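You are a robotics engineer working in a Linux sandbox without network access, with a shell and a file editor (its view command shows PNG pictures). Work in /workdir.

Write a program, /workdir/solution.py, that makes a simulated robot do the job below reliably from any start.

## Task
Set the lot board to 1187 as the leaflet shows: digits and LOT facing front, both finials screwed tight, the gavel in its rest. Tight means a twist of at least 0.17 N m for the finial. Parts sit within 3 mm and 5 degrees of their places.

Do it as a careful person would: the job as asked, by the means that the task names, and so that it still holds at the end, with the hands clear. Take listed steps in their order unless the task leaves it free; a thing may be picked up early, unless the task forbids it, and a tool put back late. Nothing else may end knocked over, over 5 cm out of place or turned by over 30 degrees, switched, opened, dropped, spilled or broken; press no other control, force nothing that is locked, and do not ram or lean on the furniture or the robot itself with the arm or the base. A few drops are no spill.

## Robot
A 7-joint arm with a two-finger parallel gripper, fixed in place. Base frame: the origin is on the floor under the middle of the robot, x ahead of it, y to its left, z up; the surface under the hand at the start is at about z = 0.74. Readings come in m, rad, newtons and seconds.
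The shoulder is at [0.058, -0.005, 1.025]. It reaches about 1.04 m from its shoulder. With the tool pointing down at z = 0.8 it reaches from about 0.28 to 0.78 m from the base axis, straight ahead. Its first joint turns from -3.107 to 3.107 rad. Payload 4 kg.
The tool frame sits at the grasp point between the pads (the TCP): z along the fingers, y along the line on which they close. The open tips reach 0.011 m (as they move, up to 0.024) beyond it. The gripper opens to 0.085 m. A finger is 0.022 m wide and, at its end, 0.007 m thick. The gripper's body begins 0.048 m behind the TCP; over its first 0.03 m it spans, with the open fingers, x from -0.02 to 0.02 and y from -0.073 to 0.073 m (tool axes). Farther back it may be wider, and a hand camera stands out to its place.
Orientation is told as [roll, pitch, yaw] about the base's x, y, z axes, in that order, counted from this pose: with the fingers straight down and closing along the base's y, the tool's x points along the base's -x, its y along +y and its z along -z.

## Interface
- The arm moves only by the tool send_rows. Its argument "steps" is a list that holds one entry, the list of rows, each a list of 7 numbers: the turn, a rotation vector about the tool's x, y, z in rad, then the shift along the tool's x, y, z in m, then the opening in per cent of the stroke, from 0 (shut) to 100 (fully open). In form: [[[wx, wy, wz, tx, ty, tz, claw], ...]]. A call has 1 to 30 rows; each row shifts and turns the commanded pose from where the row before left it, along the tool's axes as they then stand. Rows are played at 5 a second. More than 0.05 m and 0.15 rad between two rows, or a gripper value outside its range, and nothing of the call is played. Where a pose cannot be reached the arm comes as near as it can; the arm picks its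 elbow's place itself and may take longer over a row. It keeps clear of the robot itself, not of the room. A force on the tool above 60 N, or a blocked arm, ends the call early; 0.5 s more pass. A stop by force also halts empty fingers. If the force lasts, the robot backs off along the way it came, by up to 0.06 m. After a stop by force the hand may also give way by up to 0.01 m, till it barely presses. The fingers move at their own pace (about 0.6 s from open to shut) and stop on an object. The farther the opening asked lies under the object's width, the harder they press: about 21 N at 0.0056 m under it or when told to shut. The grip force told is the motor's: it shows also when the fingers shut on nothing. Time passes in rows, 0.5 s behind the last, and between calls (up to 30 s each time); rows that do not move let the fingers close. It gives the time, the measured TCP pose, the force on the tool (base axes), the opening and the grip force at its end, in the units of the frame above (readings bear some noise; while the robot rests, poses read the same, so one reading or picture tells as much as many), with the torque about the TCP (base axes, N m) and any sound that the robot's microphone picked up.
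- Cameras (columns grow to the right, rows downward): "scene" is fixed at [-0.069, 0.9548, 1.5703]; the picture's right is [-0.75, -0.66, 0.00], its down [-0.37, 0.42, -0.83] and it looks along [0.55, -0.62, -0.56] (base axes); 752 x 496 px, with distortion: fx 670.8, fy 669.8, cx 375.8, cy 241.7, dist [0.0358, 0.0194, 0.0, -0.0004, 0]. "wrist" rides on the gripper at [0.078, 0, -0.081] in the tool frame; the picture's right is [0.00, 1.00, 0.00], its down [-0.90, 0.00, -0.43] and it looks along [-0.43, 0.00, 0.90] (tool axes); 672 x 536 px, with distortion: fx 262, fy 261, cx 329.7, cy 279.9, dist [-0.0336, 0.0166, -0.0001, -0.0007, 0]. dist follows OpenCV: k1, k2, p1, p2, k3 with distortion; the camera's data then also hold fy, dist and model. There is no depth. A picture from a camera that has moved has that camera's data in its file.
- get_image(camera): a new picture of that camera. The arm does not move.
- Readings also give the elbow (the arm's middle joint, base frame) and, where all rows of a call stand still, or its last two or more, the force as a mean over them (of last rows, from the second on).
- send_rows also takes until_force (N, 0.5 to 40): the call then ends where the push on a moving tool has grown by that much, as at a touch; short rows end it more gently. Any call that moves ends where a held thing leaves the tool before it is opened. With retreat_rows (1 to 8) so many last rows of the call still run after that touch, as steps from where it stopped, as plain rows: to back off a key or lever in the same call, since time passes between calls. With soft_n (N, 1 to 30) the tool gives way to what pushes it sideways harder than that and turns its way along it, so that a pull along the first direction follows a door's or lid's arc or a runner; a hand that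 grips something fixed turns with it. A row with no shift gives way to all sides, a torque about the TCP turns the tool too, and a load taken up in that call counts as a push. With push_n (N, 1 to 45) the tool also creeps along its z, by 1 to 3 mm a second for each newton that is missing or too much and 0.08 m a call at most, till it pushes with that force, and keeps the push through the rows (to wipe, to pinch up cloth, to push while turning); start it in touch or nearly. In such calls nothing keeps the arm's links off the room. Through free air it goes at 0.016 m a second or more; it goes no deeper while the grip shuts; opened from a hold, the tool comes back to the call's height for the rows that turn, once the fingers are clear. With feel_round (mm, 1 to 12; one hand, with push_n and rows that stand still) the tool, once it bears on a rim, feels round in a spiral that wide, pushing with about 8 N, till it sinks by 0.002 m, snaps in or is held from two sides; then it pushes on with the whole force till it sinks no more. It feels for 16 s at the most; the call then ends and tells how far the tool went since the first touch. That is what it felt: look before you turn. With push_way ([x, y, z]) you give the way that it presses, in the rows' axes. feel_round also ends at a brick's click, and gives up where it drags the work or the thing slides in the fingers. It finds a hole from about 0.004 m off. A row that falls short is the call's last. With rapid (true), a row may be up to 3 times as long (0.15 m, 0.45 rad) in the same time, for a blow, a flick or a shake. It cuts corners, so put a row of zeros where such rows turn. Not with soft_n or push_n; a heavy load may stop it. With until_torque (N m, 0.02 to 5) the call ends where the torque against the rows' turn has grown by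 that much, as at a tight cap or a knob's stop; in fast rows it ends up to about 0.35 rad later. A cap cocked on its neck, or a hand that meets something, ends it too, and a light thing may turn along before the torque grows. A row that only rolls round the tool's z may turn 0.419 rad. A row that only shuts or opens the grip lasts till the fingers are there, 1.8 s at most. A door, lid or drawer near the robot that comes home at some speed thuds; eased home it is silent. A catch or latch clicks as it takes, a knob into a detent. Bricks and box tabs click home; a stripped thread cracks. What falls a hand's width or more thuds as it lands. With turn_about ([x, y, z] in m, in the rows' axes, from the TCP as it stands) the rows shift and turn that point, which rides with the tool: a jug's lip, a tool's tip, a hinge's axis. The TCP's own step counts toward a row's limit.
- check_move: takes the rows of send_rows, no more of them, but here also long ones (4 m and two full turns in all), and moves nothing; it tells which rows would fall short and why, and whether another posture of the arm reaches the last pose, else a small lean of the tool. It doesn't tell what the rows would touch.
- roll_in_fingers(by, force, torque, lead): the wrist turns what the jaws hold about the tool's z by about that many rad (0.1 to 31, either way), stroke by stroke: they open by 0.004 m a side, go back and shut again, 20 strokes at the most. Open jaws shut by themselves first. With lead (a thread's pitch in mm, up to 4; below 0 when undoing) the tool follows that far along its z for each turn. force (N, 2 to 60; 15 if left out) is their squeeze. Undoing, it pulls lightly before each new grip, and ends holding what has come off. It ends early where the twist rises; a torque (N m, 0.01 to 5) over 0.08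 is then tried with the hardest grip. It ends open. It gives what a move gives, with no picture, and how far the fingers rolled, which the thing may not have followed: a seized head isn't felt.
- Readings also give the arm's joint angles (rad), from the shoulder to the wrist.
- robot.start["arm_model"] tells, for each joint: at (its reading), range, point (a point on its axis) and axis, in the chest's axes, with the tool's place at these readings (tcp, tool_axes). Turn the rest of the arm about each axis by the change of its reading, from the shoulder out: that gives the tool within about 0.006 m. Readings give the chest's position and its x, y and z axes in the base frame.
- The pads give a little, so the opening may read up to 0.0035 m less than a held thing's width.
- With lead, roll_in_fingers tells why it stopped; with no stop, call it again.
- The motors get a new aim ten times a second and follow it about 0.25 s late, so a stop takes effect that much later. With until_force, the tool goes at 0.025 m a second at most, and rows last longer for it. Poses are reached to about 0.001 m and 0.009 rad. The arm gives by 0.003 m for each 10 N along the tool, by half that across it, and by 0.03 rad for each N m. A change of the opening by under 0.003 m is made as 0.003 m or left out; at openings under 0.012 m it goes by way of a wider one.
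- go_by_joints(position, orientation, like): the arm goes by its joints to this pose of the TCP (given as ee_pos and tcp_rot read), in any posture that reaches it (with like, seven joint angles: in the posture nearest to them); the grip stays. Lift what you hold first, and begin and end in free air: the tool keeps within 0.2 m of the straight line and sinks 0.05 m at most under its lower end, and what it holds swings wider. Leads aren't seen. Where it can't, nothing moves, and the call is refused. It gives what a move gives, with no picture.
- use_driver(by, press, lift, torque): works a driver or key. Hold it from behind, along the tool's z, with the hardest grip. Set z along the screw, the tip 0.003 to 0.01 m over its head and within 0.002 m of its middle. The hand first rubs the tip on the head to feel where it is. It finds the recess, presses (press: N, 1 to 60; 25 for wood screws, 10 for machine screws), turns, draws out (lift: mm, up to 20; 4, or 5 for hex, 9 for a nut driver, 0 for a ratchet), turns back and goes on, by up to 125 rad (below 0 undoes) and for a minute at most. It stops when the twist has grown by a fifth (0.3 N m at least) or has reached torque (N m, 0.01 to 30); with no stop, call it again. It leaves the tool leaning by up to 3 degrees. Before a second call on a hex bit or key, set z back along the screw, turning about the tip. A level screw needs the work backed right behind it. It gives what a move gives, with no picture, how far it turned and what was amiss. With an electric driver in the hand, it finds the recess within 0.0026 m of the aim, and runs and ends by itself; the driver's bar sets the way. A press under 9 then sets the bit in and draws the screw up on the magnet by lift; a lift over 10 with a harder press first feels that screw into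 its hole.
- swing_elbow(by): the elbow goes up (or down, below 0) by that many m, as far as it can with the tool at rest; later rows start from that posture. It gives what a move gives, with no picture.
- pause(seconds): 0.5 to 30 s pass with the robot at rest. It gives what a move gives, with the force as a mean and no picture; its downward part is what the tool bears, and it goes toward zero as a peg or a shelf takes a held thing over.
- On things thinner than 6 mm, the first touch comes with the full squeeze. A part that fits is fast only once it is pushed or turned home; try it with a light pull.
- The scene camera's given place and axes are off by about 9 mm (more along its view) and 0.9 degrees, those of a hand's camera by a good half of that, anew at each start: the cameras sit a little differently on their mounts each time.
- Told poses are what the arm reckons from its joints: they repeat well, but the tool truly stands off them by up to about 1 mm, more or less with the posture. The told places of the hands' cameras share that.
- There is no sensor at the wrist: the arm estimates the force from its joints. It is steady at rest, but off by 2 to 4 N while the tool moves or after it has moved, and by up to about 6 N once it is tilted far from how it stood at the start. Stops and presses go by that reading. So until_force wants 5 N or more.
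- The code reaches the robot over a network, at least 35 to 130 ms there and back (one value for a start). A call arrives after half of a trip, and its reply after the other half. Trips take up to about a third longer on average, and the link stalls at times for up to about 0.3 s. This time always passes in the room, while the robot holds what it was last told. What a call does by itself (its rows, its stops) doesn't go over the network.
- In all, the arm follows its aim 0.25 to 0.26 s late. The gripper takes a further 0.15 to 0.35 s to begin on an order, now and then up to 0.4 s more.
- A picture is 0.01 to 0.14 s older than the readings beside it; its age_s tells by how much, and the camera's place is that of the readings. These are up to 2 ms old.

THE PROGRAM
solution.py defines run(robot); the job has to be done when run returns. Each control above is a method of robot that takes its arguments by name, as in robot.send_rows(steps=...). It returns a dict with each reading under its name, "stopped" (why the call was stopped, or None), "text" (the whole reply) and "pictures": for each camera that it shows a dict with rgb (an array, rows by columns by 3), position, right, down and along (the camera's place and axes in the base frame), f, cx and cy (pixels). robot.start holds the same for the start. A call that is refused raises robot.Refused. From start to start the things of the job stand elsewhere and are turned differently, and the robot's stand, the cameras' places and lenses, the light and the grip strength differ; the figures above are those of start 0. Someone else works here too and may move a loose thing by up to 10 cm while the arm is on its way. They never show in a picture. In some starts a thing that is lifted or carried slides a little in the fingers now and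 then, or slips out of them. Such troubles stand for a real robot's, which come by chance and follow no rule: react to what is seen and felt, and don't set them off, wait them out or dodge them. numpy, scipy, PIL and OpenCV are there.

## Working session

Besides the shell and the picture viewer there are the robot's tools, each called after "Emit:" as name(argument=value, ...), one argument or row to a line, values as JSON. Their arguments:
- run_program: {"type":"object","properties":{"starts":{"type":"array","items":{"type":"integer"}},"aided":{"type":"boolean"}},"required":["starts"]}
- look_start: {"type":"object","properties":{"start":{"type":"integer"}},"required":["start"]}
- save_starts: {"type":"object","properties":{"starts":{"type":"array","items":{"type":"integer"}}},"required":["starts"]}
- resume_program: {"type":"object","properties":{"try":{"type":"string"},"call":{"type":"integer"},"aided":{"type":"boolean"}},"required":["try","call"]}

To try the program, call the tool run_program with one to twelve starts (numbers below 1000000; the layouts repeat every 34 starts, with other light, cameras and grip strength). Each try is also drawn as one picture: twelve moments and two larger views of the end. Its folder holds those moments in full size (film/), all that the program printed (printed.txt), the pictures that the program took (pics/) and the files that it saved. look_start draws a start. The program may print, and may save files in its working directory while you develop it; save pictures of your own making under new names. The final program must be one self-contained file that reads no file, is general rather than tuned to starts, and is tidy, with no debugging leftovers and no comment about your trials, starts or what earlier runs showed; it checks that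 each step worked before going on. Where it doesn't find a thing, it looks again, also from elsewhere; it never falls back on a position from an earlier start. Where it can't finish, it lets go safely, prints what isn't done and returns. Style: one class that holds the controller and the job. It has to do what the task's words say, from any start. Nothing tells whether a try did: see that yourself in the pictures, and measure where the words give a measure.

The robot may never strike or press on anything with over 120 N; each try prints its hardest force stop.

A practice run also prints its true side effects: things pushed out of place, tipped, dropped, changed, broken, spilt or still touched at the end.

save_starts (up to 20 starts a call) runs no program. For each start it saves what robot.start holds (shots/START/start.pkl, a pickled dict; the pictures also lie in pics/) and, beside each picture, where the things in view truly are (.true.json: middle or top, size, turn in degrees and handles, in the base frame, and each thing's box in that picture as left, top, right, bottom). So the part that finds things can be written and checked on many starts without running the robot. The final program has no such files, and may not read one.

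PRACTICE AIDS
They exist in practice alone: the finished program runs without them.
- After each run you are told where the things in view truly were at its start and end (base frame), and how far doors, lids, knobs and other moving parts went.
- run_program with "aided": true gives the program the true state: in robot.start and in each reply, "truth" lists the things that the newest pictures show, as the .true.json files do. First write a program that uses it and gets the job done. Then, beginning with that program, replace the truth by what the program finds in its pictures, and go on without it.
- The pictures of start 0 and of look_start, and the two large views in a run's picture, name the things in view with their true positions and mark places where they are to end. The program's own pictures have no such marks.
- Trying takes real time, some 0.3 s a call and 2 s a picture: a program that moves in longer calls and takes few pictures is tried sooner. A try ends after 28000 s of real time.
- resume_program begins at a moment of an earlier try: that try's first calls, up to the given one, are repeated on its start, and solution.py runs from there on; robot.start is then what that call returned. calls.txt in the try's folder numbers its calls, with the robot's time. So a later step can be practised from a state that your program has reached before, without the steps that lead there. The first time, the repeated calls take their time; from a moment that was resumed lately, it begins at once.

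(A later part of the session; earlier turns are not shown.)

View /tmp/v/m0.jpg

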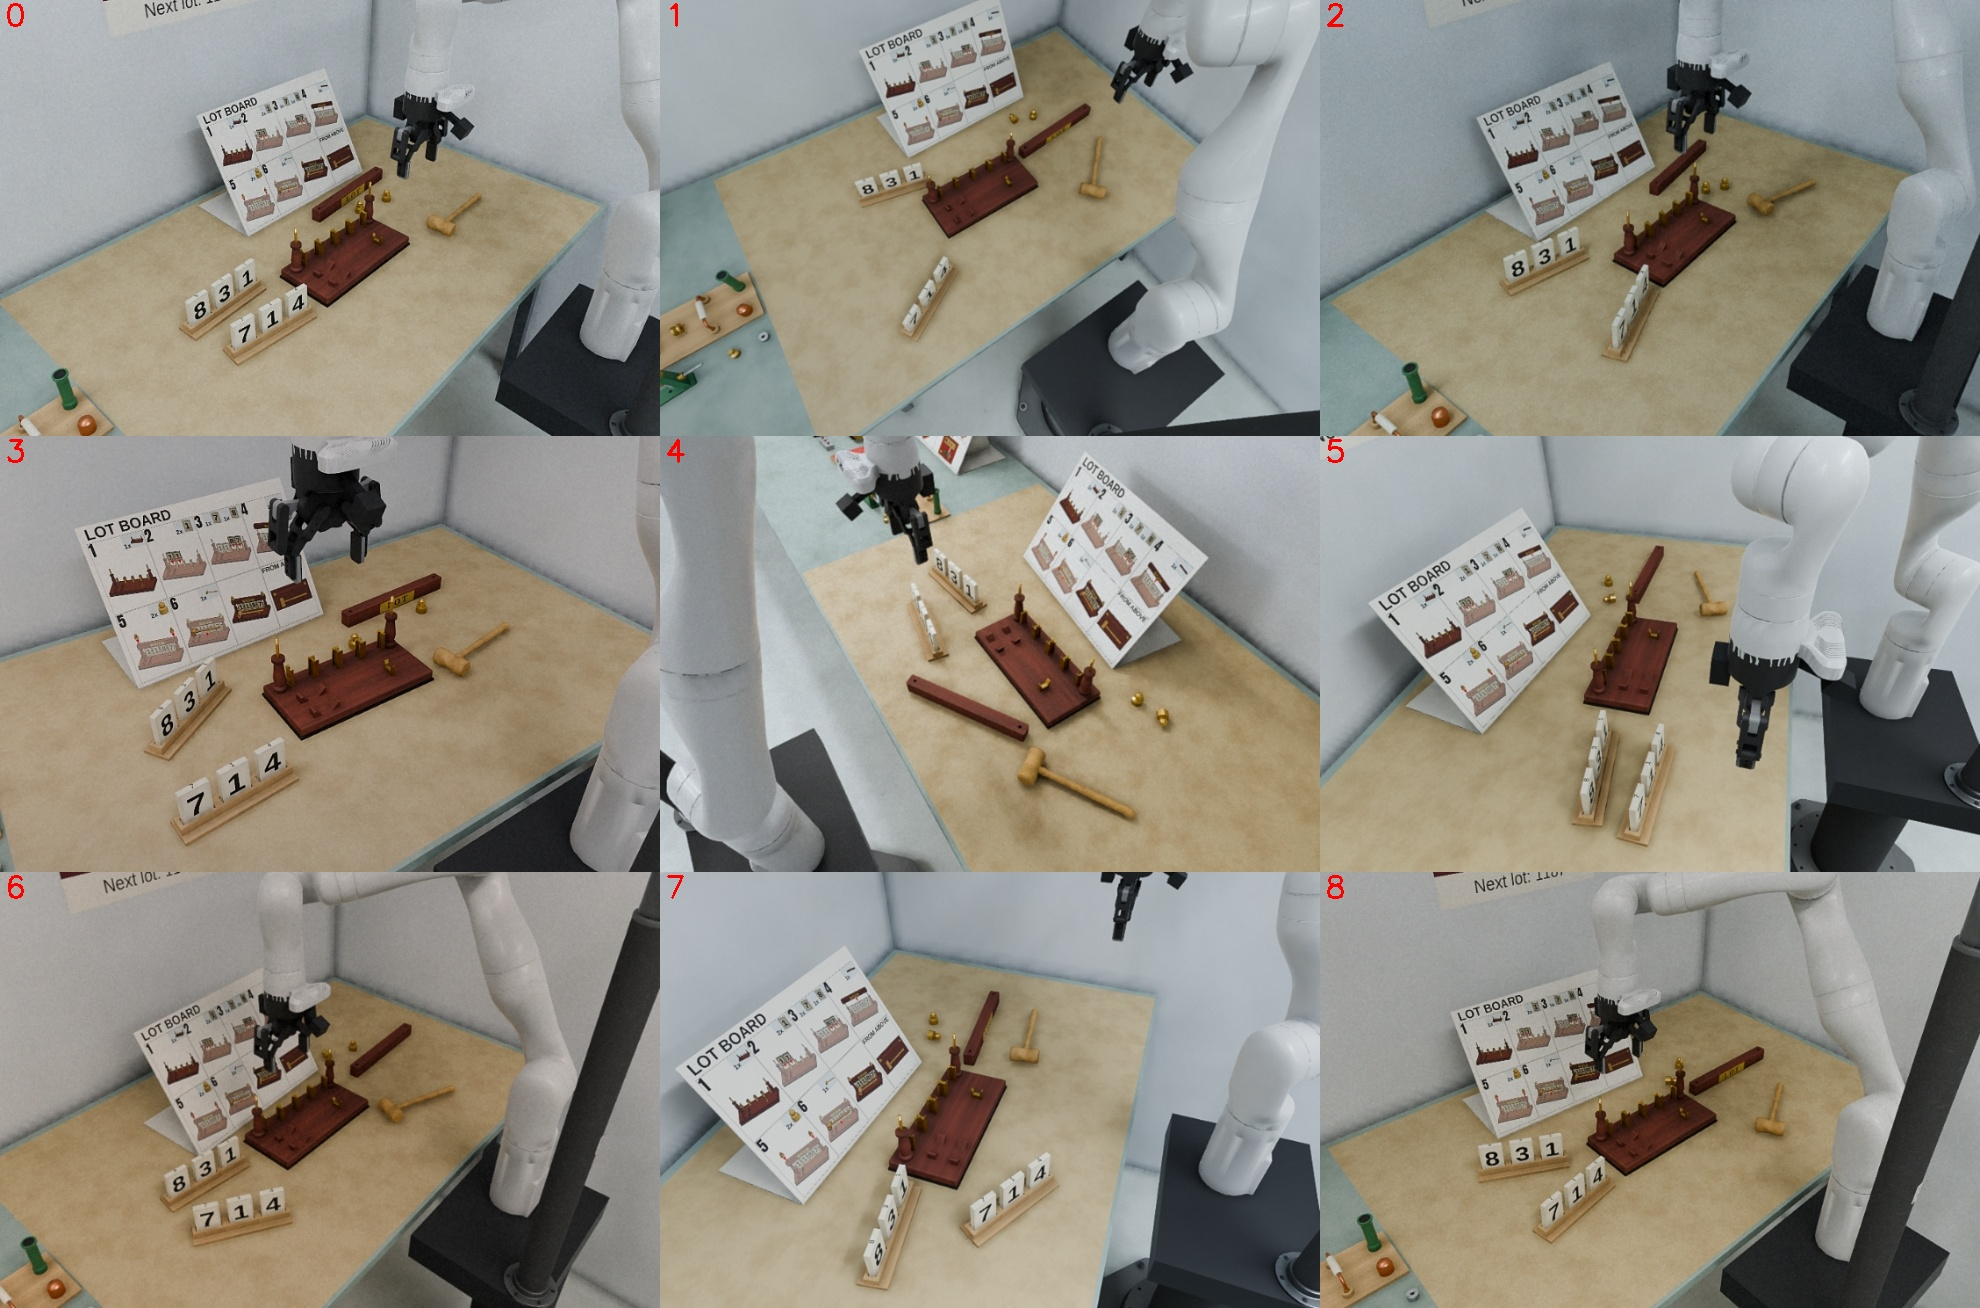

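```bash
cd /workdir; cat > /tmp/ov2.py <<'E'
import json,pickle,numpy as np,cv2
for s in range(34):
    T={}
    for c in ('scene','wrist'):
        for t in json.load(open(f'shots/{s}/pics/000_{c}.true.json'))['things']:
            T[(t['name'],tuple(t['centre']))]=t
    o=[]
    for k,t in sorted(T.items()):
        n=t['name']
        sh={'finial':'F','gavel':'G','header rail':'R','lot board':'B','leaflet':'L','number eight tile':'8','number seven tile':'7'}.get(n)
        if sh: o.append(f"{sh}({t['centre'][0]*1000:.0f},{t['centre'][1]*1000:.0f},{t['yaw']:.0f}"+(f",T{t['tilt']}" if t['tilt']>3 else '')+')')
    print(s,' '.join(o))
E
python3 /tmp/ov2.py
```

```text
0 F(667,-108,-105) F(683,-19,-76) G(492,-179,-88) R(746,-50,-87) B(580,150,-90) 8(659,499,-88) 7(549,482,-97)
1 F(725,-236,-109) F(750,-178,180,T87) G(474,-268,-48) R(638,-252,-84) B(580,50,-90) 8(734,302,-102) 7(367,367,-61)
2 F(563,-203,-76) F(591,-159,-101) G(418,-260,-106) R(705,-203,97) B(530,50,-90) 8(706,366,-104) 7(430,368,-71)
3 F(631,17,-69) F(658,-181,-104) G(488,-183,-79) R(714,-146,-87) B(530,100,-90) 8(575,430,-57) 7(400,450,-85)
4 F(757,-92,-54) F(766,-154,50,T87) G(529,-174,-59) R(444,84,121) B(630,100,-90) 8(600,469,-84) 7(490,388,-101)
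5 F(712,-219,-147,T87) F(740,-303,-108) G(470,-312,-68) R(643,-368,89) 8(554,363,-81) 7(471,372,-92)
6 F(651,-217,-76) F(682,-138,157,T87) G(375,-138,-109) R(579,-256,93) L(739,139,-86) B(530,100,-90) 8(571,443,-96) 7(457,463,-122)
7 F(728,-199,2,T87) F(761,-264,-55) G(514,-284,-82) R(632,-273,-84) 8(570,372,-81) 7(440,249,-120)
8 F(644,-118,41,T87) F(690,-191,-93) G(398,-235,-60) R(580,-265,-90) L(827,121,-93) B(530,50,-90) 8(654,397,-117) 7(445,388,-79)
9 F(741,-266,-3,T87) F(746,-106,-102) G(543,-233,-78) R(675,-261,-87) B(630,50,-90) 8(690,412,-80) 7(564,411,-79)
10 F(695,-86,-76) F(699,-157,-83) G(538,-185,-97) R(640,-203,-90) L(856,17,-81) B(580,100,-90) 8(683,438,-98) 7(414,343,-82)
11 F(668,-119,-123) F(777,-209,-126) G(397,-245,-88) R(590,-280,-90) 8(609,376,-82) 7(416,418,-76)
12 F(654,-48,-169,T87) F(719,-152,-62,T87) G(481,-144,-64) R(597,-184,-93) B(530,150,-90) 8(586,525,-96) 7(434,472,-68)
13 F(710,-59,13,T87) F(728,-172,-29,T87) G(508,-241,-101) R(645,-294,-88) B(580,50,-90) 8(648,429,-88) 7(528,404,-100)
14 F(657,-104,-101) F(768,-118,-100) G(412,-222,-59) R(590,-206,-91) 8(491,433,-79) 7(396,434,-124)
15 F(646,-212,64,T87) F(661,-129,-86) G(429,-249,-86) R(591,-258,-94) L(816,-4,-84) B(530,50,-90) 8(621,372,-87) 7(411,381,-52)
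16 F(702,-122,-9,T87) F(760,-181,-177,T87) G(430,-175,-121) R(636,-204,-94) B(580,100,-90) 8(576,439,-52) 7(444,365,-98)
17 F(707,-212,-121,T87) F(807,-143,-103) G(418,-172,-75) R(621,-295,-91) B(580,50,-90) 8(576,401,-103) 7(434,346,-83)
18 F(631,-100,-124,T87) F(803,-189,-85) G(474,-212,-68) R(689,-207,-92) B(630,100,-90) 8(609,474,-79) 7(468,441,-92)
19 F(742,-232,-115) F(816,-216,-1,T87) G(542,-302,-110) R(686,-361,-95) B(630,0,-90) 8(679,348,-91) 7(587,350,-84)
20 F(655,-131,-61) F(691,-84,-99) G(526,-163,-92) R(596,-157,-88) B(530,150,-90) 8(579,529,-89) 7(456,468,-124)
21 F(765,-127,82,T87) F(803,-181,-79) G(577,-280,-71) R(689,-252,-87) B(630,50,-90) 8(625,370,-89) 7(485,325,-97)
22 F(729,22,5,T87) F(730,-43,153,T87) G(552,-140,-109) R(680,-115,-90) B(630,200,-90) 8(614,521,-96) 7(451,527,-62)
23 F(660,-255,59,T87) F(681,-119,104,T87) G(385,-218,-104) R(573,-209,-88) B(530,100,-90) 8(589,419,-119) 7(383,438,-103)
24 F(515,-189,-115) F(687,-210,-65) G(414,-267,-94) R(579,-291,-91) L(778,163,-75) B(530,50,-90) 8(586,377,-91) 7(471,388,-74)
25 F(743,-109,-64) F(747,-192,-139,T87) G(421,-284,-123) R(593,-269,-94) 8(489,401,-104) 7(350,354,-78)
26 F(552,-188,-22,T87) F(637,-221,-76) G(447,-271,-81) R(702,-197,-90) L(836,-76,-92) B(530,50,-90) 8(730,353,-116) 7(453,385,-77)
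27 F(760,-123,-58) F(764,-183,-59) G(441,-264,-124) R(635,-269,-85) B(580,50,-90) 8(675,387,-81) 7(421,330,-101)
28 F(615,-287,-111) F(616,-168,80,T87) G(499,-259,-64) R(643,9,85) B(530,50,-90) 8(712,336,-87) 7(501,440,-84)
29 F(597,-160,-83,T87) F(769,-203,-123) G(404,-221,-88) R(709,-140,92) B(530,50,-90) 8(573,405,-93) 7(401,274,-116)
30 F(696,-119,-108) F(711,-209,-64,T87) G(518,-264,-115) R(630,-265,-90) B(580,50,-90) 8(630,406,-81) 7(454,361,-85)
31 F(735,-192,-97) F(740,-62,-76,T87) G(517,-189,-117) R(672,-201,-91) B(630,100,-90) 8(798,401,-130) 7(497,349,-109)
32 F(649,-131,-60) F(671,-13,-149,T87) G(417,-126,-113) R(582,-137,-90) B(530,200,-90) 8(591,526,-87) 7(449,521,-64)
33 F(642,-27,-73) F(653,-152,97,T87) G(491,-230,-93) R(594,-200,-93) L(811,118,-86) B(530,100,-90) 8(654,392,-88) 7(411,464,-65)
```

View /tmp/v/m9.jpg

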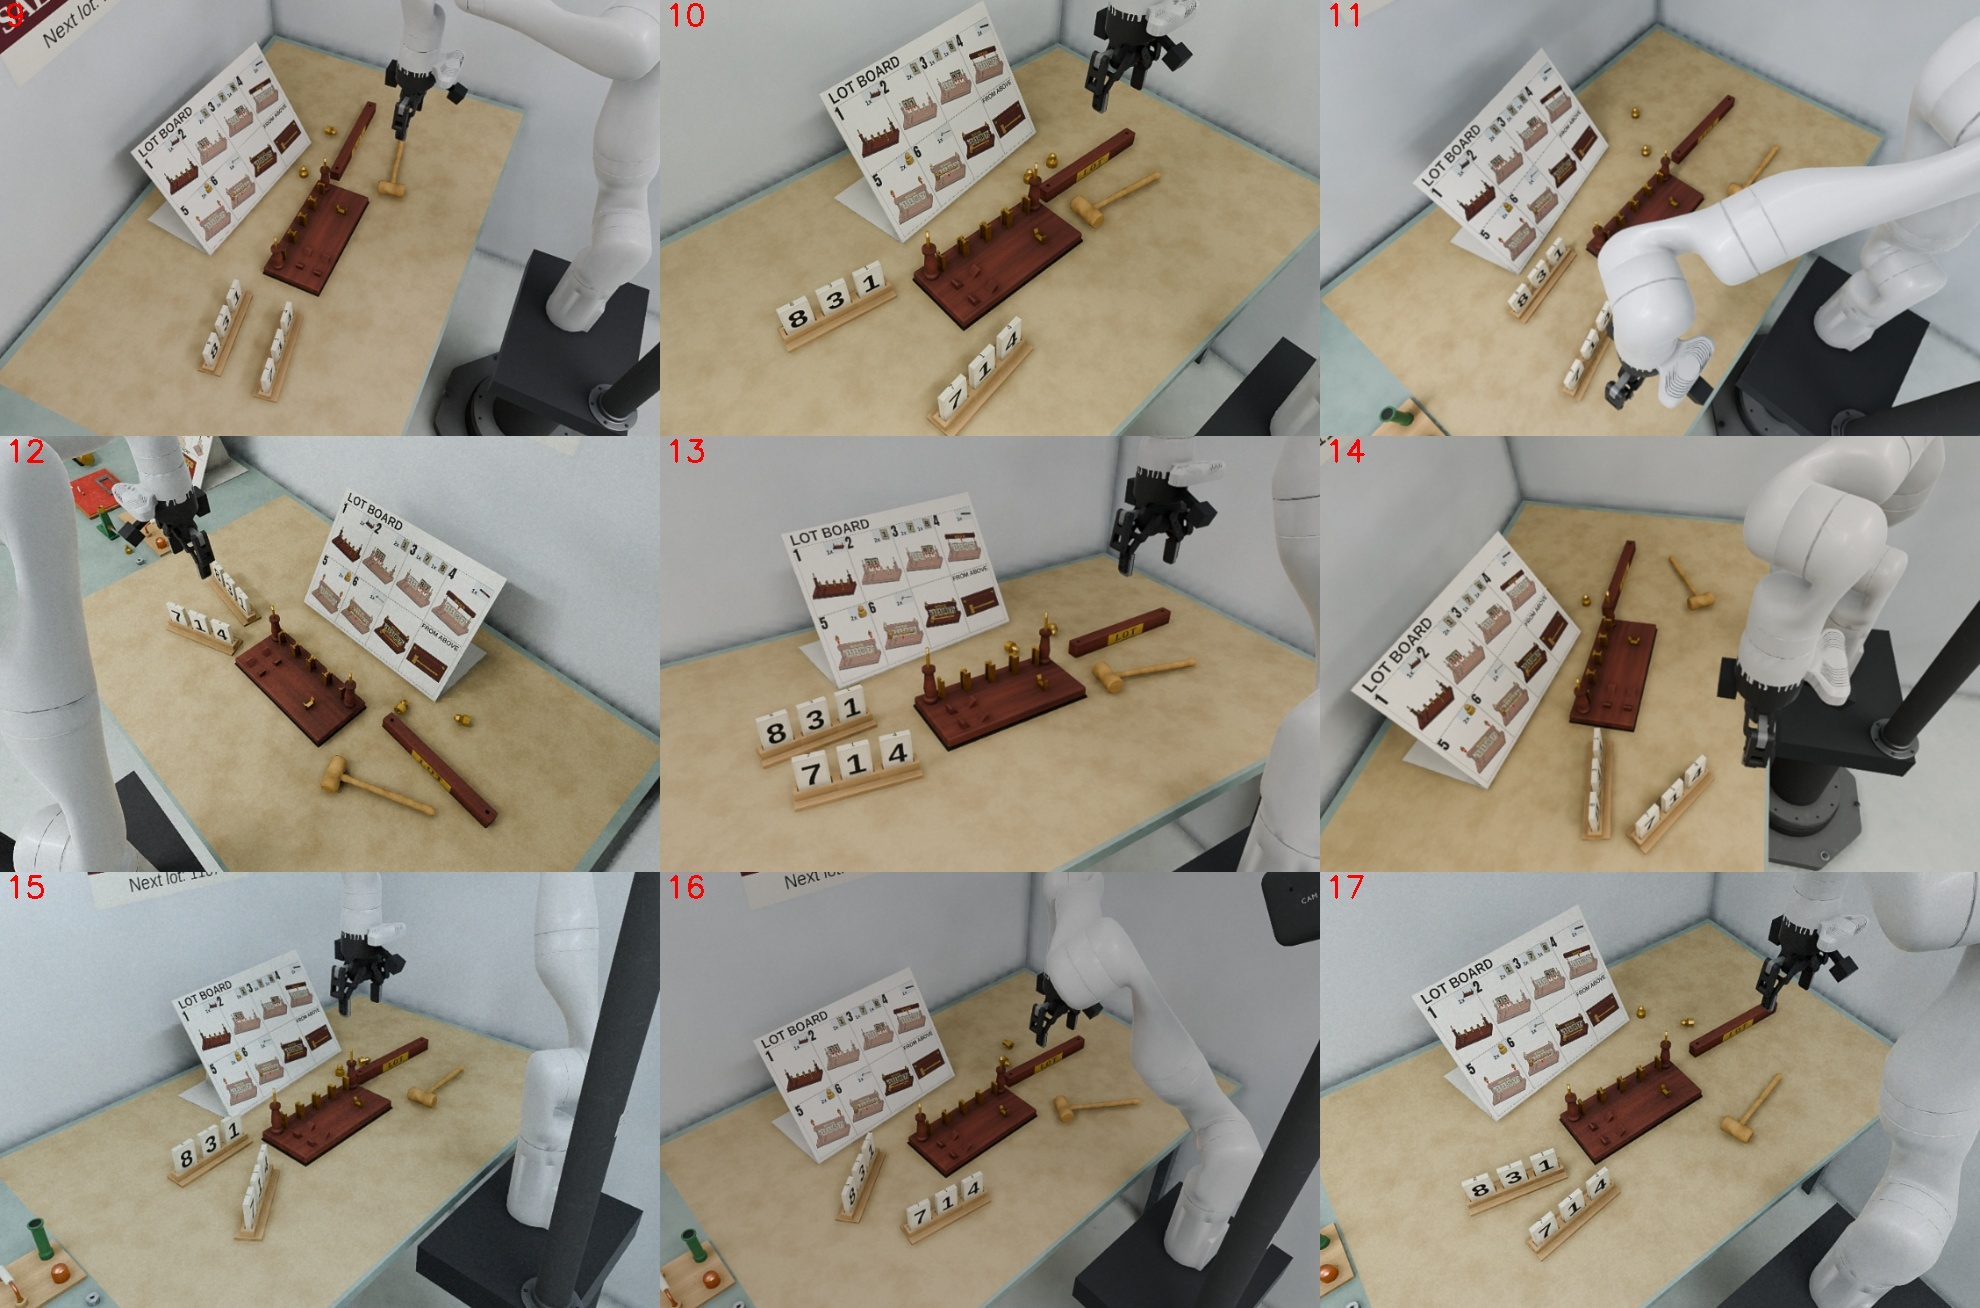

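```bash
cd /workdir; mkdir -p dev; cat > dev/base.py <<'E'
import numpy as np, cv2, pickle
from scipy.spatial.transform import Rotation as Rot
R0=np.diag([-1.,1.,-1.])
def rpy(r=0,p=0,y=0): return Rot.from_euler('xyz',[r,p,y]).as_matrix()@R0
class Base:
    def __init__(s,robot):
        s.robot=robot; s.last=robot.start; s.claw=100.; s.n=0
        s.p,s.R=s.pose()
    def pose(s):
        return np.array(s.last['ee_pos'],float), rpy(*s.last['tcp_rot'])
    def rows(s,p,R,step=0.04,turn=0.14,p0=None,Ra=None,n=None):
        p0=s.p if p0 is None else p0; Ra=s.R if Ra is None else Ra
        w=Rot.from_matrix(Ra.T@R).as_rotvec(); d=np.asarray(p,float)-p0
        n=n or max(1,int(np.ceil(max(np.linalg.norm(d)/step,np.linalg.norm(w)/turn))))
        out=[];Rk=Ra
        for k in range(n):
            out.append([*(w/n),*(Rk.T@d/n),s.claw]); Rk=Rk@Rot.from_rotvec(w/n).as_matrix()
        return [[float(v) for v in r] for r in out]
    def send(s,rows,**k):
        for i in range(0,len(rows),30):
            s.last=s.robot.send_rows(steps=[rows[i:i+30]],**k)
            if s.last['stopped']: print('STOPPED',s.last['stopped']); break
        s.p,s.R=s.pose()
        return s.last
    def go(s,p,R=None,step=0.04,turn=0.14,**k):
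        R=s.R if R is None else R
        s.send(s.rows(p,R,step,turn),**k)
        e=(s.p-np.array(p))*1000; er=Rot.from_matrix(s.R@R.T).as_rotvec()
        print('go',np.round(p,4),'err',e.round(1),er.round(3),'F',s.last['ft_force'],'w',s.last['gripper_width'],'t',s.last['time'],list(s.last.get('pictures',{})))
    def grip(s,c):
        s.claw=float(c); s.send([[0,0,0,0,0,0,s.claw]])
        print('grip',c,s.last['gripper_width'],s.last['finger_force'])
    def pic(s,name,cam='wrist'):
        r=s.robot.get_image(camera=cam)
        pickle.dump(r,open(f'{name}.pkl','wb'))
        return r
    def view(s,target,dist,yaw=0,pitch=0,pix=0.35):
        R=rpy(0,pitch,yaw)
        al=R@np.array([-0.43,0,0.903]); dn=R@np.array([-0.903,0,-0.43])
        d=al-pix*dn; d/=np.linalg.norm(d)
        c=np.array(target)-dist*d
        return c-R@np.array([0.078,0,-0.081]),R
E
cat dev/base.py > solution.py; cat >> solution.py <<'E'
def run(robot):
    s=Base(robot)
    s.go([0.5,0.12,1.05],rpy())
    print(s.last['text']); print({k:v for k,v in s.last.items() if k not in('text','pictures')})
    for i,(y,z) in enumerate([(0.22,0.94),(0.03,0.94),(0.03,0.83),(0.22,0.83),(0.12,0.83)]):
        x=0.73+ (z-0.74)*0.5
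        p,R=s.view([x,y,z],0.19,0,-1.0 if z>0.9 else -0.85,0.35)
        s.go(p,R); s.pic(f'leaf{i}')
    s.go([0.5,0.05,1.05],rpy())
    for i,(t,d,yaw,pit) in enumerate([([0.53,0.05,0.77],0.26,0,0),([0.56,0.13,0.8],0.2,0,-0.5),([0.56,-0.03,0.8],0.2,0,-0.5),([0.5,0.12,0.76],0.19,0,-0.2),([0.5,-0.02,0.76],0.19,0,-0.2),
         ([0.58,-0.2,0.76],0.2,0,-0.3),([0.644,-0.118,0.75],0.17,0,0),([0.69,-0.19,0.75],0.16,0,-0.3),([0.4,-0.22,0.75],0.18,0,0),([0.457,0.327,0.79],0.2,0,-0.5),([0.625,0.341,0.79],0.2,-0.4,-0.3)]):
        p,R=s.view(t,d,yaw,pit)
        s.go([s.p[0],s.p[1],0.95]); s.go([p[0],p[1],0.95],R)
        s.go(p,R); s.pic(f'v{i}')
    s.go([s.p[0],s.p[1],1.0])
E
```

```text
(no output)
```

Emit:
run_program(
  starts=[8],
  aided=true,
)

```text
start 8: the program ran to its end; ended at 67 s after 57 calls; force stops 0; side effects: none; picture: runs/004_start8/film.png
truly, at the start (base frame, m): number one tile middle [0.457, 0.327, 0.783], turned -79.0 degrees; number one tile middle [0.597, 0.286, 0.783], turned -117.0 degrees; number eight tile middle [0.654, 0.397, 0.783], turned -117.0 degrees; number seven tile middle [0.445, 0.388, 0.783], turned -79.0 degrees; header rail middle [0.58, -0.265, 0.755], turned -90.0 degrees; gavel middle [0.398, -0.235, 0.753], turned -60.0 degrees; finial middle [0.69, -0.191, 0.756], turned -93.0 degrees; finial middle [0.644, -0.118, 0.752], turned 41.0 degrees; number four tile middle [0.469, 0.266, 0.783], turned -79.0 degrees; lot board middle [0.53, 0.05, 0.808], turned -90.0 degrees; number three tile middle [0.625, 0.341, 0.783], turned -117.0 degrees; tile holder middle [0.457, 0.327, 0.751], turned -79.0 degrees; tile holder middle [0.625, 0.341, 0.751], turned -117.0 degrees; leaflet middle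 [0.827, 0.121, 0.873], turned -93.0 degrees
truly, at the end (base frame, m): number one tile middle [0.457, 0.327, 0.783], turned -79.0 degrees; number one tile middle [0.597, 0.286, 0.783], turned -117.0 degrees; number eight tile middle [0.654, 0.397, 0.783], turned -117.0 degrees; number seven tile middle [0.445, 0.388, 0.783], turned -79.0 degrees; header rail middle [0.58, -0.265, 0.755], turned -90.0 degrees; gavel middle [0.398, -0.235, 0.753], turned -60.0 degrees; finial middle [0.69, -0.191, 0.756], turned -93.0 degrees; finial middle [0.644, -0.118, 0.752], turned 41.0 degrees; number three tile middle [0.625, 0.341, 0.783], turned -117.0 degrees; tile holder middle [0.625, 0.341, 0.751], turned -117.0 degrees; number four tile middle [0.469, 0.266, 0.783], turned -79.0 degrees; tile holder middle [0.457, 0.327, 0.751], turned -79.0 degrees; leaflet middle [0.827, 0.121, 0.873], turned -93.0 degrees; chimney middle [0.617, 0.66, 0.785], turned -90.0 degrees; lot board middle [0.53, 0.05, 0.808], turned -90.0 degrees; steam dome middle [0.552, 0.665, 0.761], turned -90.0 degrees
851 t 27.2 []
go [0.535  0.12   0.8772] err [-0.2 -0.5  0.5] [-0.002  0.01  -0.005] F [2.1, -0.2, -0.1] w 0.0851 t 28.3 []
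go [0.5348 0.1195 0.95  ] err [ 0.6 -0.1  0.6] [-0.    -0.009  0.001] F [2.3, -0.4, -2.7] w 0.0851 t 29.5 []
go [ 0.535 -0.02   0.95 ] err [-0.5  0.9 -0.9] [0.002 0.004 0.005] F [0.9, 0.5, -0.2] w 0.0851 t 31.7 []
go [ 0.535  -0.02    0.8772] err [ 0.5 -0.9  0.9] [ 0.002  0.004 -0.004] F [1.9, 2.0, 1.0] w 0.0851 t 33.5 []
go [ 0.5355 -0.0209  0.95  ] err [-1.  -0.2 -0.6] [-0.002 -0.001 -0.001] F [1.5, -0.7, -0.1] w 0.0851 t 34.8 []
go [ 0.5991 -0.2     0.95  ] err [0.2 0.9 0.5] [-0.007 -0.     0.003] F [1.5, -0.6, -0.2] w 0.0851 t 37.2 []
go [ 0.5991 -0.2     0.8893] err [1.2 0.2 0.7] [ 0.004 -0.     0.001] F [2.4, -0.5, -0.1] w 0.0851 t 39.0 []
go [ 0.6003 -0.1998  0.95  ] err [-0.6  0.4 -0.3] [-0.     0.     0.002] F [1.3, -0.1, -2.2] w 0.0851 t 40.3 []
go [ 0.7037 -0.118   0.95  ] err [ 0.4 -1.   0.5] [ 0.003 -0.005 -0.005] F [0.9, -0.1, -0.3] w 0.0851 t 41.9 []
go [ 0.7037 -0.118   0.838 ] err [-0.3  0.  -0.4] [-0.003  0.003  0.002] F [1.0, -0.1, -1.2] w 0.0851 t 43.1 []
go [ 0.7034 -0.118   0.95  ] err [ 0.2 -0.2 -0.4] [0. 0. 0.] F [-0.2, 1.3, 0.2] w 0.0851 t 45.2 []
go [ 0.725 -0.19   0.95 ] err [-0.2  0.7  0. ] [ 0.002  0.007 -0.003] F [2.1, 1.0, -1.7] w 0.0851 t 46.5 []
go [ 0.725  -0.19    0.8426] err [ 0.8 -0.6  0.7] [-0.    -0.005 -0.002] F [0.3, -0.7, -0.7] w 0.0851 t 47.7 []
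go [ 0.7258 -0.1906  0.95  ] err [-0.7  0.5 -0.8] [-0.002 -0.004  0.007] F [3.1, 0.3, -3.6] w 0.0851 t 49.0 []
go [ 0.4586 -0.22    0.95  ] err [0.6 0.6 0.5] [ 0.004  0.003 -0.004] F [1.0, -1.2, 0.4] w 0.0851 t 51.8 []
go [ 0.4586 -0.22    0.848 ] err [-0.  0.  0.] [-0.002  0.    -0.003] F [2.2, -0.9, 0.5] w 0.0851 t 53.0 []
go [ 0.4586 -0.22    0.95  ] err [-0.4 -1.3  0.2] [-0.    -0.002 -0.   ] F [1.4, -1.1, -2.2] w 0.0851 t 55.1 []
go [0.4501 0.327  0.95  ] err [-0.9  0.6 -0.5] [-0.     0.001  0.004] F [0.7, 0.4, -1.5] w 0.0851 t 59.3 []
go [0.4501 0.327  0.9205] err [-0.9  0.4 -0.3] [-0.002  0.001  0.003] F [2.3, 1.3, -0.7] w 0.0851 t 60.1 []
go [0.4492 0.3274 0.95  ] err [ 0.1 -0.3  0.5] [ 0.    -0.    -0.004] F [2.9, 1.7, -1.5] w 0.0851 t 61.2 []
go [0.6426 0.3335 0.95  ] err [-0.1 -0.  -0.5] [0.001 0.003 0.004] F [0.7, 0.3, -0.7] w 0.0851 t 62.9 []
go [0.6426 0.3335 0.9193] err [0.2 0.4 0.6] [ 0.001 -0.003 -0.006] F [2.2, 1.6, -0.5] w 0.0851 t 64.5 []
go [0.6428 0.3339 1.    ] err [ 0.1  0.8 -0.6] [0. 0. 0.] F [1.1, 0.2, 0.8] w 0.0851 t 66.6 []
```

```bash
cd /workdir/runs/004_start8; ls . pics film; head -c 4500 printed.txt; cat calls.txt | head -5; python3 -c "
import pickle,cv2,numpy as np
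def L(n): return pickle.load(open(n+'.pkl','rb'))['pictures']['wrist']['rgb'][...,::-1]
ims=[cv2.resize(L(f'leaf{i}')[::-1,::-1][150:],None,fx=1.5,fy=1.5,interpolation=cv2.INTER_CUBIC) for i in (0,1,3,2)]
cv2.imwrite('/tmp/v/a.jpg',np.vstack([np.hstack(ims[:2]),np.hstack(ims[2:])]))
"
```

```text
.:
calls.txt
film
film.png
leaf0.pkl
leaf1.pkl
leaf2.pkl
leaf3.pkl
leaf4.pkl
pics
printed.txt
solution.py
v0.pkl
v1.pkl
v10.pkl
v2.pkl
v3.pkl
v4.pkl
v5.pkl
v6.pkl
v7.pkl
v8.pkl
v9.pkl

film:
00_0s.png
01_5s.png
02_11s.png
03_16s.png
04_21s.png
05_27s.png
06_39s.png
07_45s.png
08_52s.png
09_59s.png
10_64s.png
11_67s.png

pics:
000_scene.json
000_scene.png
000_wrist.json
000_wrist.png
003_wrist.json
003_wrist.png
006_wrist.json
006_wrist.png
008_wrist.json
008_wrist.png
010_wrist.json
010_wrist.png
013_wrist.json
013_wrist.png
019_wrist.json
019_wrist.png
024_wrist.json
024_wrist.png
028_wrist.json
028_wrist.png
033_wrist.json
033_wrist.png
038_wrist.json
038_wrist.png
043_wrist.json
043_wrist.png
047_wrist.json
047_wrist.png
052_wrist.json
052_wrist.png
057_wrist.json
057_wrist.png
062_wrist.json
062_wrist.png
067_wrist.json
067_wrist.png
go [0.5  0.12 1.05] err [ 0.  -0.6  0.4] [ 0.001 -0.001  0.   ] F [2.2, 0.5, -1.0] w 0.0851 t 1.0 []
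time: 1.0
ee_pos: [0.5, 0.1194, 1.0504]
tcp_rot: [0.001, -0.001, 0.0]
ft_force: [2.2, 0.5, -1.0]
moment: [-0.04, 0.39, -0.03]
gripper_width: 0.0851
finger_force: 0.1
joint angles: [-0.278, 0.489, -0.88, 1.384, 0.374, 1.438, 2.55]
elbow: [0.2441, -0.06, 1.399]
joints allow a turn about the tool's z of: [6.109, -1.047]
chest position: [0.0, -0.0001, 1.0248]
chest axes: [[1.0, 0.0, 0.0], [0.0, 1.0, 0.0], [0.0, 0.0, 1.0]]
{'stopped': None, 'time': 1.0, 'ee_pos': [0.5, 0.1194, 1.0504], 'tcp_rot': [0.001, -0.001, 0.0], 'ft_force': [2.2, 0.5, -1.0], 'moment': [-0.04, 0.39, -0.03], 'gripper_width': 0.0851, 'finger_force': 0.1, 'joint angles': [-0.278, 0.489, -0.88, 1.384, 0.374, 1.438, 2.55], 'elbow': [0.2441, -0.06, 1.399], "joints allow a turn about the tool's z of": [6.109, -1.047], 'chest position': [0.0, -0.0001, 1.0248], 'chest axes': [[1.0, 0.0, 0.0], [0.0, 1.0, 0.0], [0.0, 0.0, 1.0]], 'truth': [{'name': 'number one tile', 'centre': [0.457, 0.327, 0.783], 'size': [0.046, 0.01, 0.07], 'yaw': -79.0, 'tilt': 0, 'foot_top_z': [0.748, 0.818]}, {'name': 'number one tile', 'centre': [0.597, 0.286, 0.783], 'size': [0.046, 0.01, 0.07], 'yaw': -117.0, 'tilt': 0, 'foot_top_z': [0.748, 0.818]}, {'name': 'number eight tile', 'centre': [0.654, 0.397, 0.783], 'size': [0.046, 0.01, 0.07], 'yaw': -117.0, 'tilt': 0, 'foot_top_z': [0.748, 0.818]}, {'name': 'number seven tile', 'centre': [0.445, 0.388, 0.783], 'size': [0.046, 0.01, 0.07], 'yaw': -79.0, 'tilt': 0, 'foot_top_z': [0.748, 0.818]}, {'name': 'header rail', 'centre': [0.58, -0.265, 0.755], 'size': [0.274, 0.026, 0.03], 'yaw': -90.0, 'tilt': 0, 'foot_top_z': [0.74, 0.77]}, {'name': 'gavel', 'centre': [0.398, -0.235, 0.753], 'size': [0.215, 0.066, 0.034], 'yaw': -60.0, 'tilt': 2, 'foot_top_z': [0.732, 0.775]}, {'name': 'finial', 'centre':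 [0.69, -0.191, 0.756], 'size': [0.024, 0.024, 0.032], 'yaw': -93.0, 'tilt': 0, 'foot_top_z': [0.74, 0.772]}, {'name': 'finial', 'centre': [0.644, -0.118, 0.752], 'size': [0.024, 0.024, 0.032], 'yaw': 41.0, 'tilt': 87, 'foot_top_z': [0.739, 0.765]}, {'name': 'lot board', 'centre': [0.53, 0.05, 0.808], 'size': [0.29, 0.14, 0.136], 'yaw': -90.0, 'tilt': 0, 'foot_top_z': [0.74, 0.876]}, {'name': 'number four tile', 'centre': [0.469, 0.266, 0.783], 'size': [0.046, 0.01, 0.07], 'yaw': -79.0, 'tilt': 0, 'foot_top_z': [0.748, 0.818]}, {'name': 'number three tile', 'centre': [0.625, 0.341, 0.783], 'size': [0.046, 0.01, 0.07], 'yaw': -117.0, 'tilt': 0, 'foot_top_z': [0.748, 0.818]}, {'name': 'tile holder', 'centre': [0.457, 0.327, 0.751], 'size': [0.19, 0.05, 0.022], 'yaw': -79.0, 'tilt': 0, 'foot_top_z': [0.74, 0.762]}, {'name': 'leaflet', 'centre': [0.827, 0.121, 0.873], 'size': [0.42, 0.193, 0.265], 'yaw': -93.0, 'tilt': 0, 'foot_top_z': [0.74, 1.005]}, {'name': 'tile holder', 'centre': [0.625, 0.341, 0.751], 'size': [0.19, 0.05, 0.022], 'yaw': -117.0, 'tilt': 0, 'foot_top_z': [0.74, 0.762]}]}
go [0.7703 0.22   1.0467] err [ 0.4  0.1 -0.6] [-0.002  0.005 -0.005] F [2.0, 2.0, -1.7] w 0.0851 t 3.5 []
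go [0.7703 0.03   1.0467] err [0.5 3.  0.9] [ 0.002 -0.004  0.008] F [0.8, 2.3, -2.5] w 0.0851 t 5.3 []
go [0.7319 0.03   0.9445] err [ 0.5 -1.8 -0.4] [ 0.    -0.005  0.   ] F [2.3, 1.5, -1.6] w 0.0851 t 6.7 []
go [0.7319 0.22   0.9445] err [ 1.1 -2.8 -1. ] [ 0.003  0.005 -0.003] F [2.8, 1.9, -1.9] w 0.0851 t 9.2 []
go [0.7319 0.12   0.9445] err [-0.3  0.3  1.3] [-0.003 -0.    -0.   ] F [3.2, 2.3, -2.2] w 0.0851 t 10.7 []
go [0.5  0.05 1.05] err [-0.7  1.7 -1.3] [-0.001  0.     0.   ] F [2.1, -0.5, -0.2] w 0.0851 t 14.4 []
go [0.4993 0.0517 0.95  ] err [ 0.4 -0.6 -0.2] [-0.002  0.     0.   ] F [1.4, -0.2, 0.1] w 0.0851 t 15.8 []
go [0.58 0.05 0.95] err [0.3 0.6 0.7] [-0.001  0.     0.   ] F [0.5, -1.0, -0.4] w 0.0851 t 17.2 []
go [0.58   0.05   0.9475] err [-0.3 -0.7 -0.2] [-0.003  0.     0.   ] F [-0.5, -1.5, 0.4] w 0.0851 t 18.0 []
go [0.5797 0.0493 0.95  ] err [0.5 0.8 0.9] [ 0.002 -0.002  0.   ] F [2.2, -1.5, 0.1] w 0.0851 t 19.0 []
go [0.5531 0.13   0.95  ] err [-0.4 -0.6 -0.6] [ 0.002  0.004 -0.003] F [3.9, 0.0, -1.2] w 0.0851 t 20.4 []
go [0.5531 0.13   0.9305] err [-0.2  0.6 -0.1] [0.004 0.003 0.007] F [1.8, 0.8, -0.1] w 0.0851 t 21.3 []
go [0.5529 0.1306 0.95  ] err [-0.1  0.   0.4] [ 0.     0.    -0.001] F [1.6, -0.1, -1.0] w 0.0851 t 22.2 []
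go [ 0.5531 -0.03    0.95  ] err [-0.6  0.   0.6] [-0.002 -0.004 -0.001] F [1.6, 1.8, -0.7] w 0.0851 t 23.9 1 1.0 s send_rows
2 3.5 s send_rows
3 3.6 s get_image
4 5.3 s send_rows
5 5.5 s get_image
```

View /tmp/v/a.jpg

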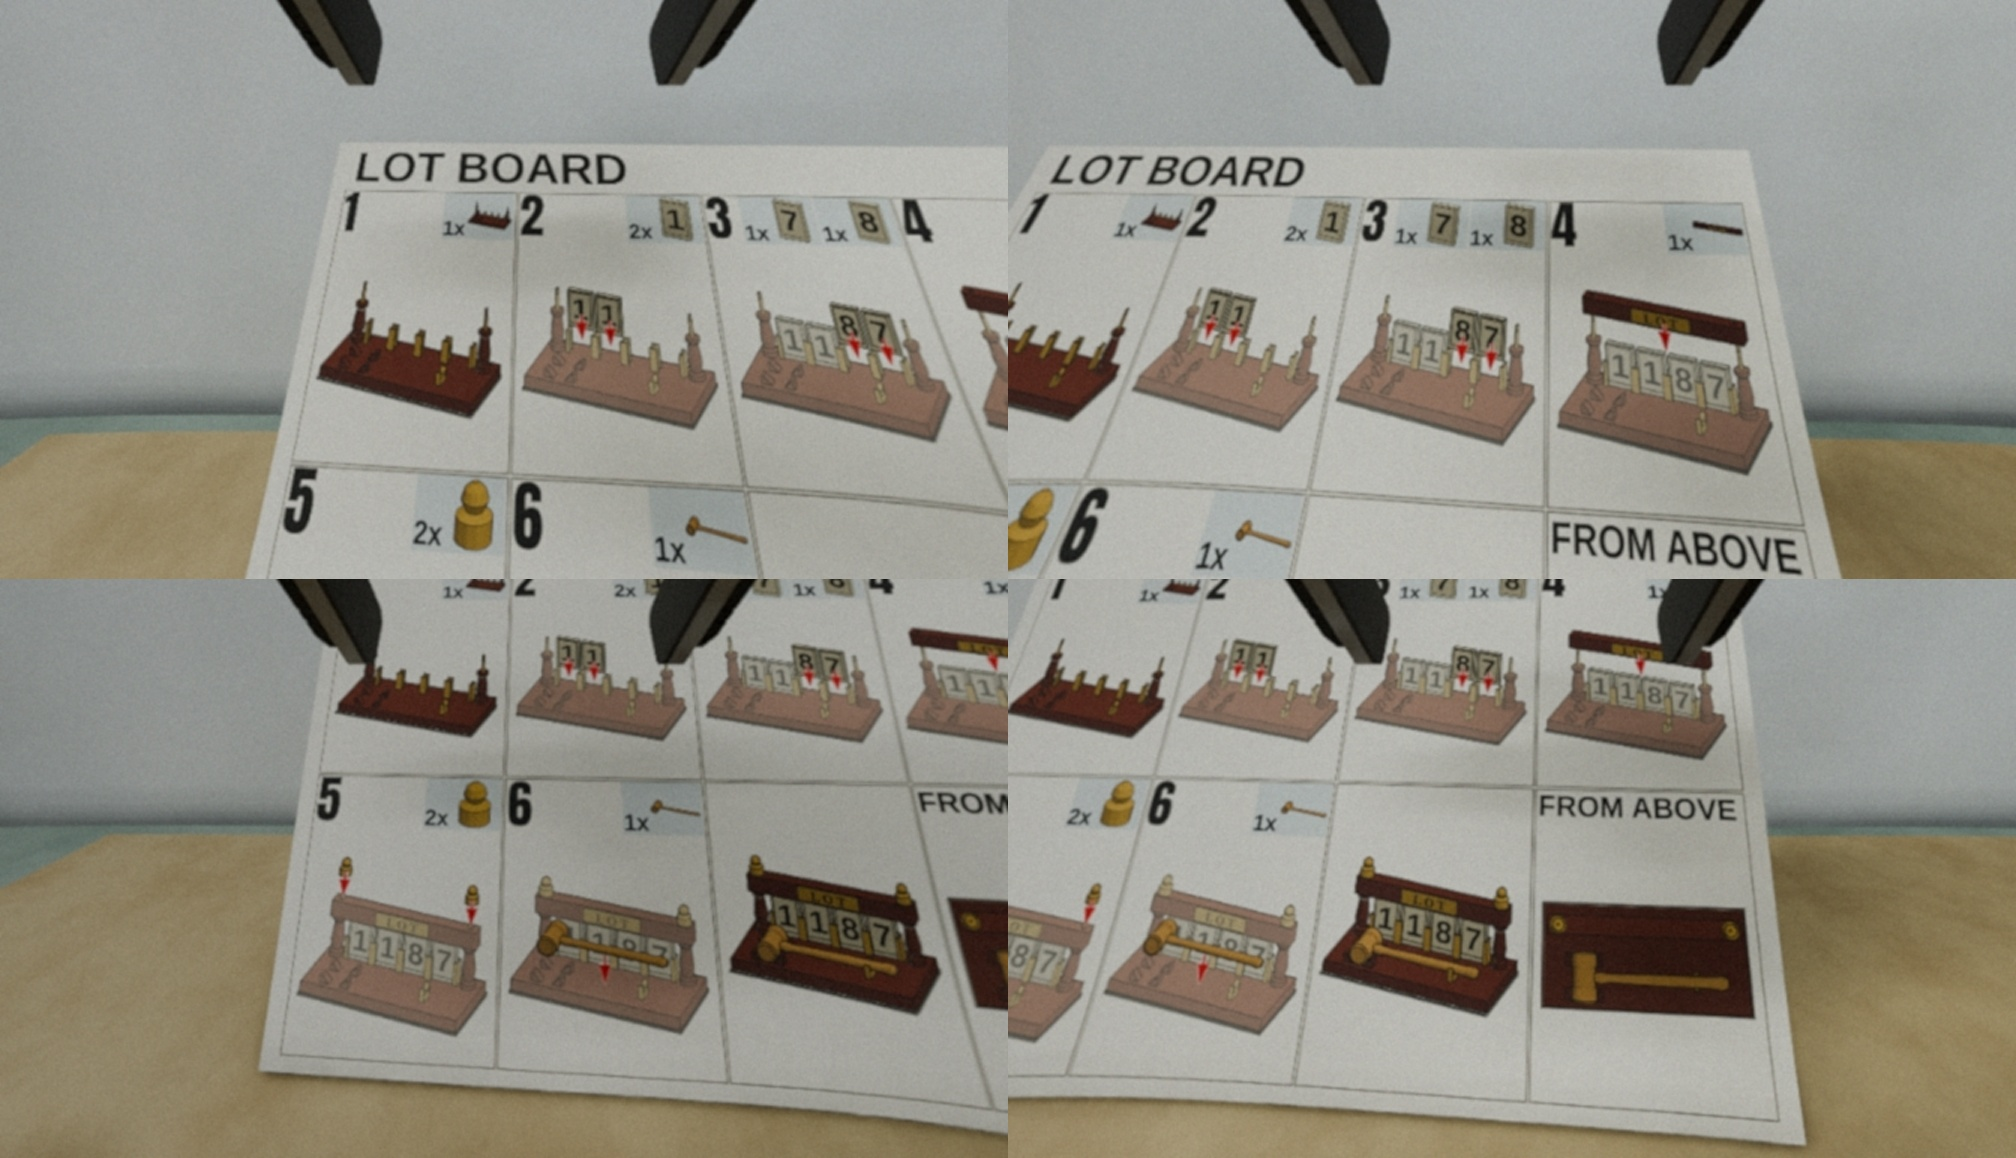

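```bash
cd /workdir/runs/004_start8; python3 -c "
import pickle,cv2,numpy as np
def L(n): return pickle.load(open(n+'.pkl','rb'))['pictures']['wrist']['rgb'][...,::-1]
def C(i,y0=130,y1=450,x0=100,x1=580,k=2): return cv2.resize(L(f'v{i}')[::-1,::-1][y0:y1,x0:x1],None,fx=k,fy=k,interpolation=cv2.INTER_CUBIC)
g=lambda im:(255*(im/255.)**0.7).astype(np.uint8)
ims=[g(C(i,170,490)) for i in (1,2,3,4)]
cv2.imwrite('/tmp/v/a.jpg',np.vstack([np.hstack(ims[:2]),np.hstack(ims[2:])]))
ims=[g(C(i,190,470,130,550,1.55)) for i in (5,6,7,8,9,10)]
cv2.imwrite('/tmp/v/b.jpg',np.vstack([np.hstack(ims[:3]),np.hstack(ims[3:])]))
"
```

```text
(no output)
```

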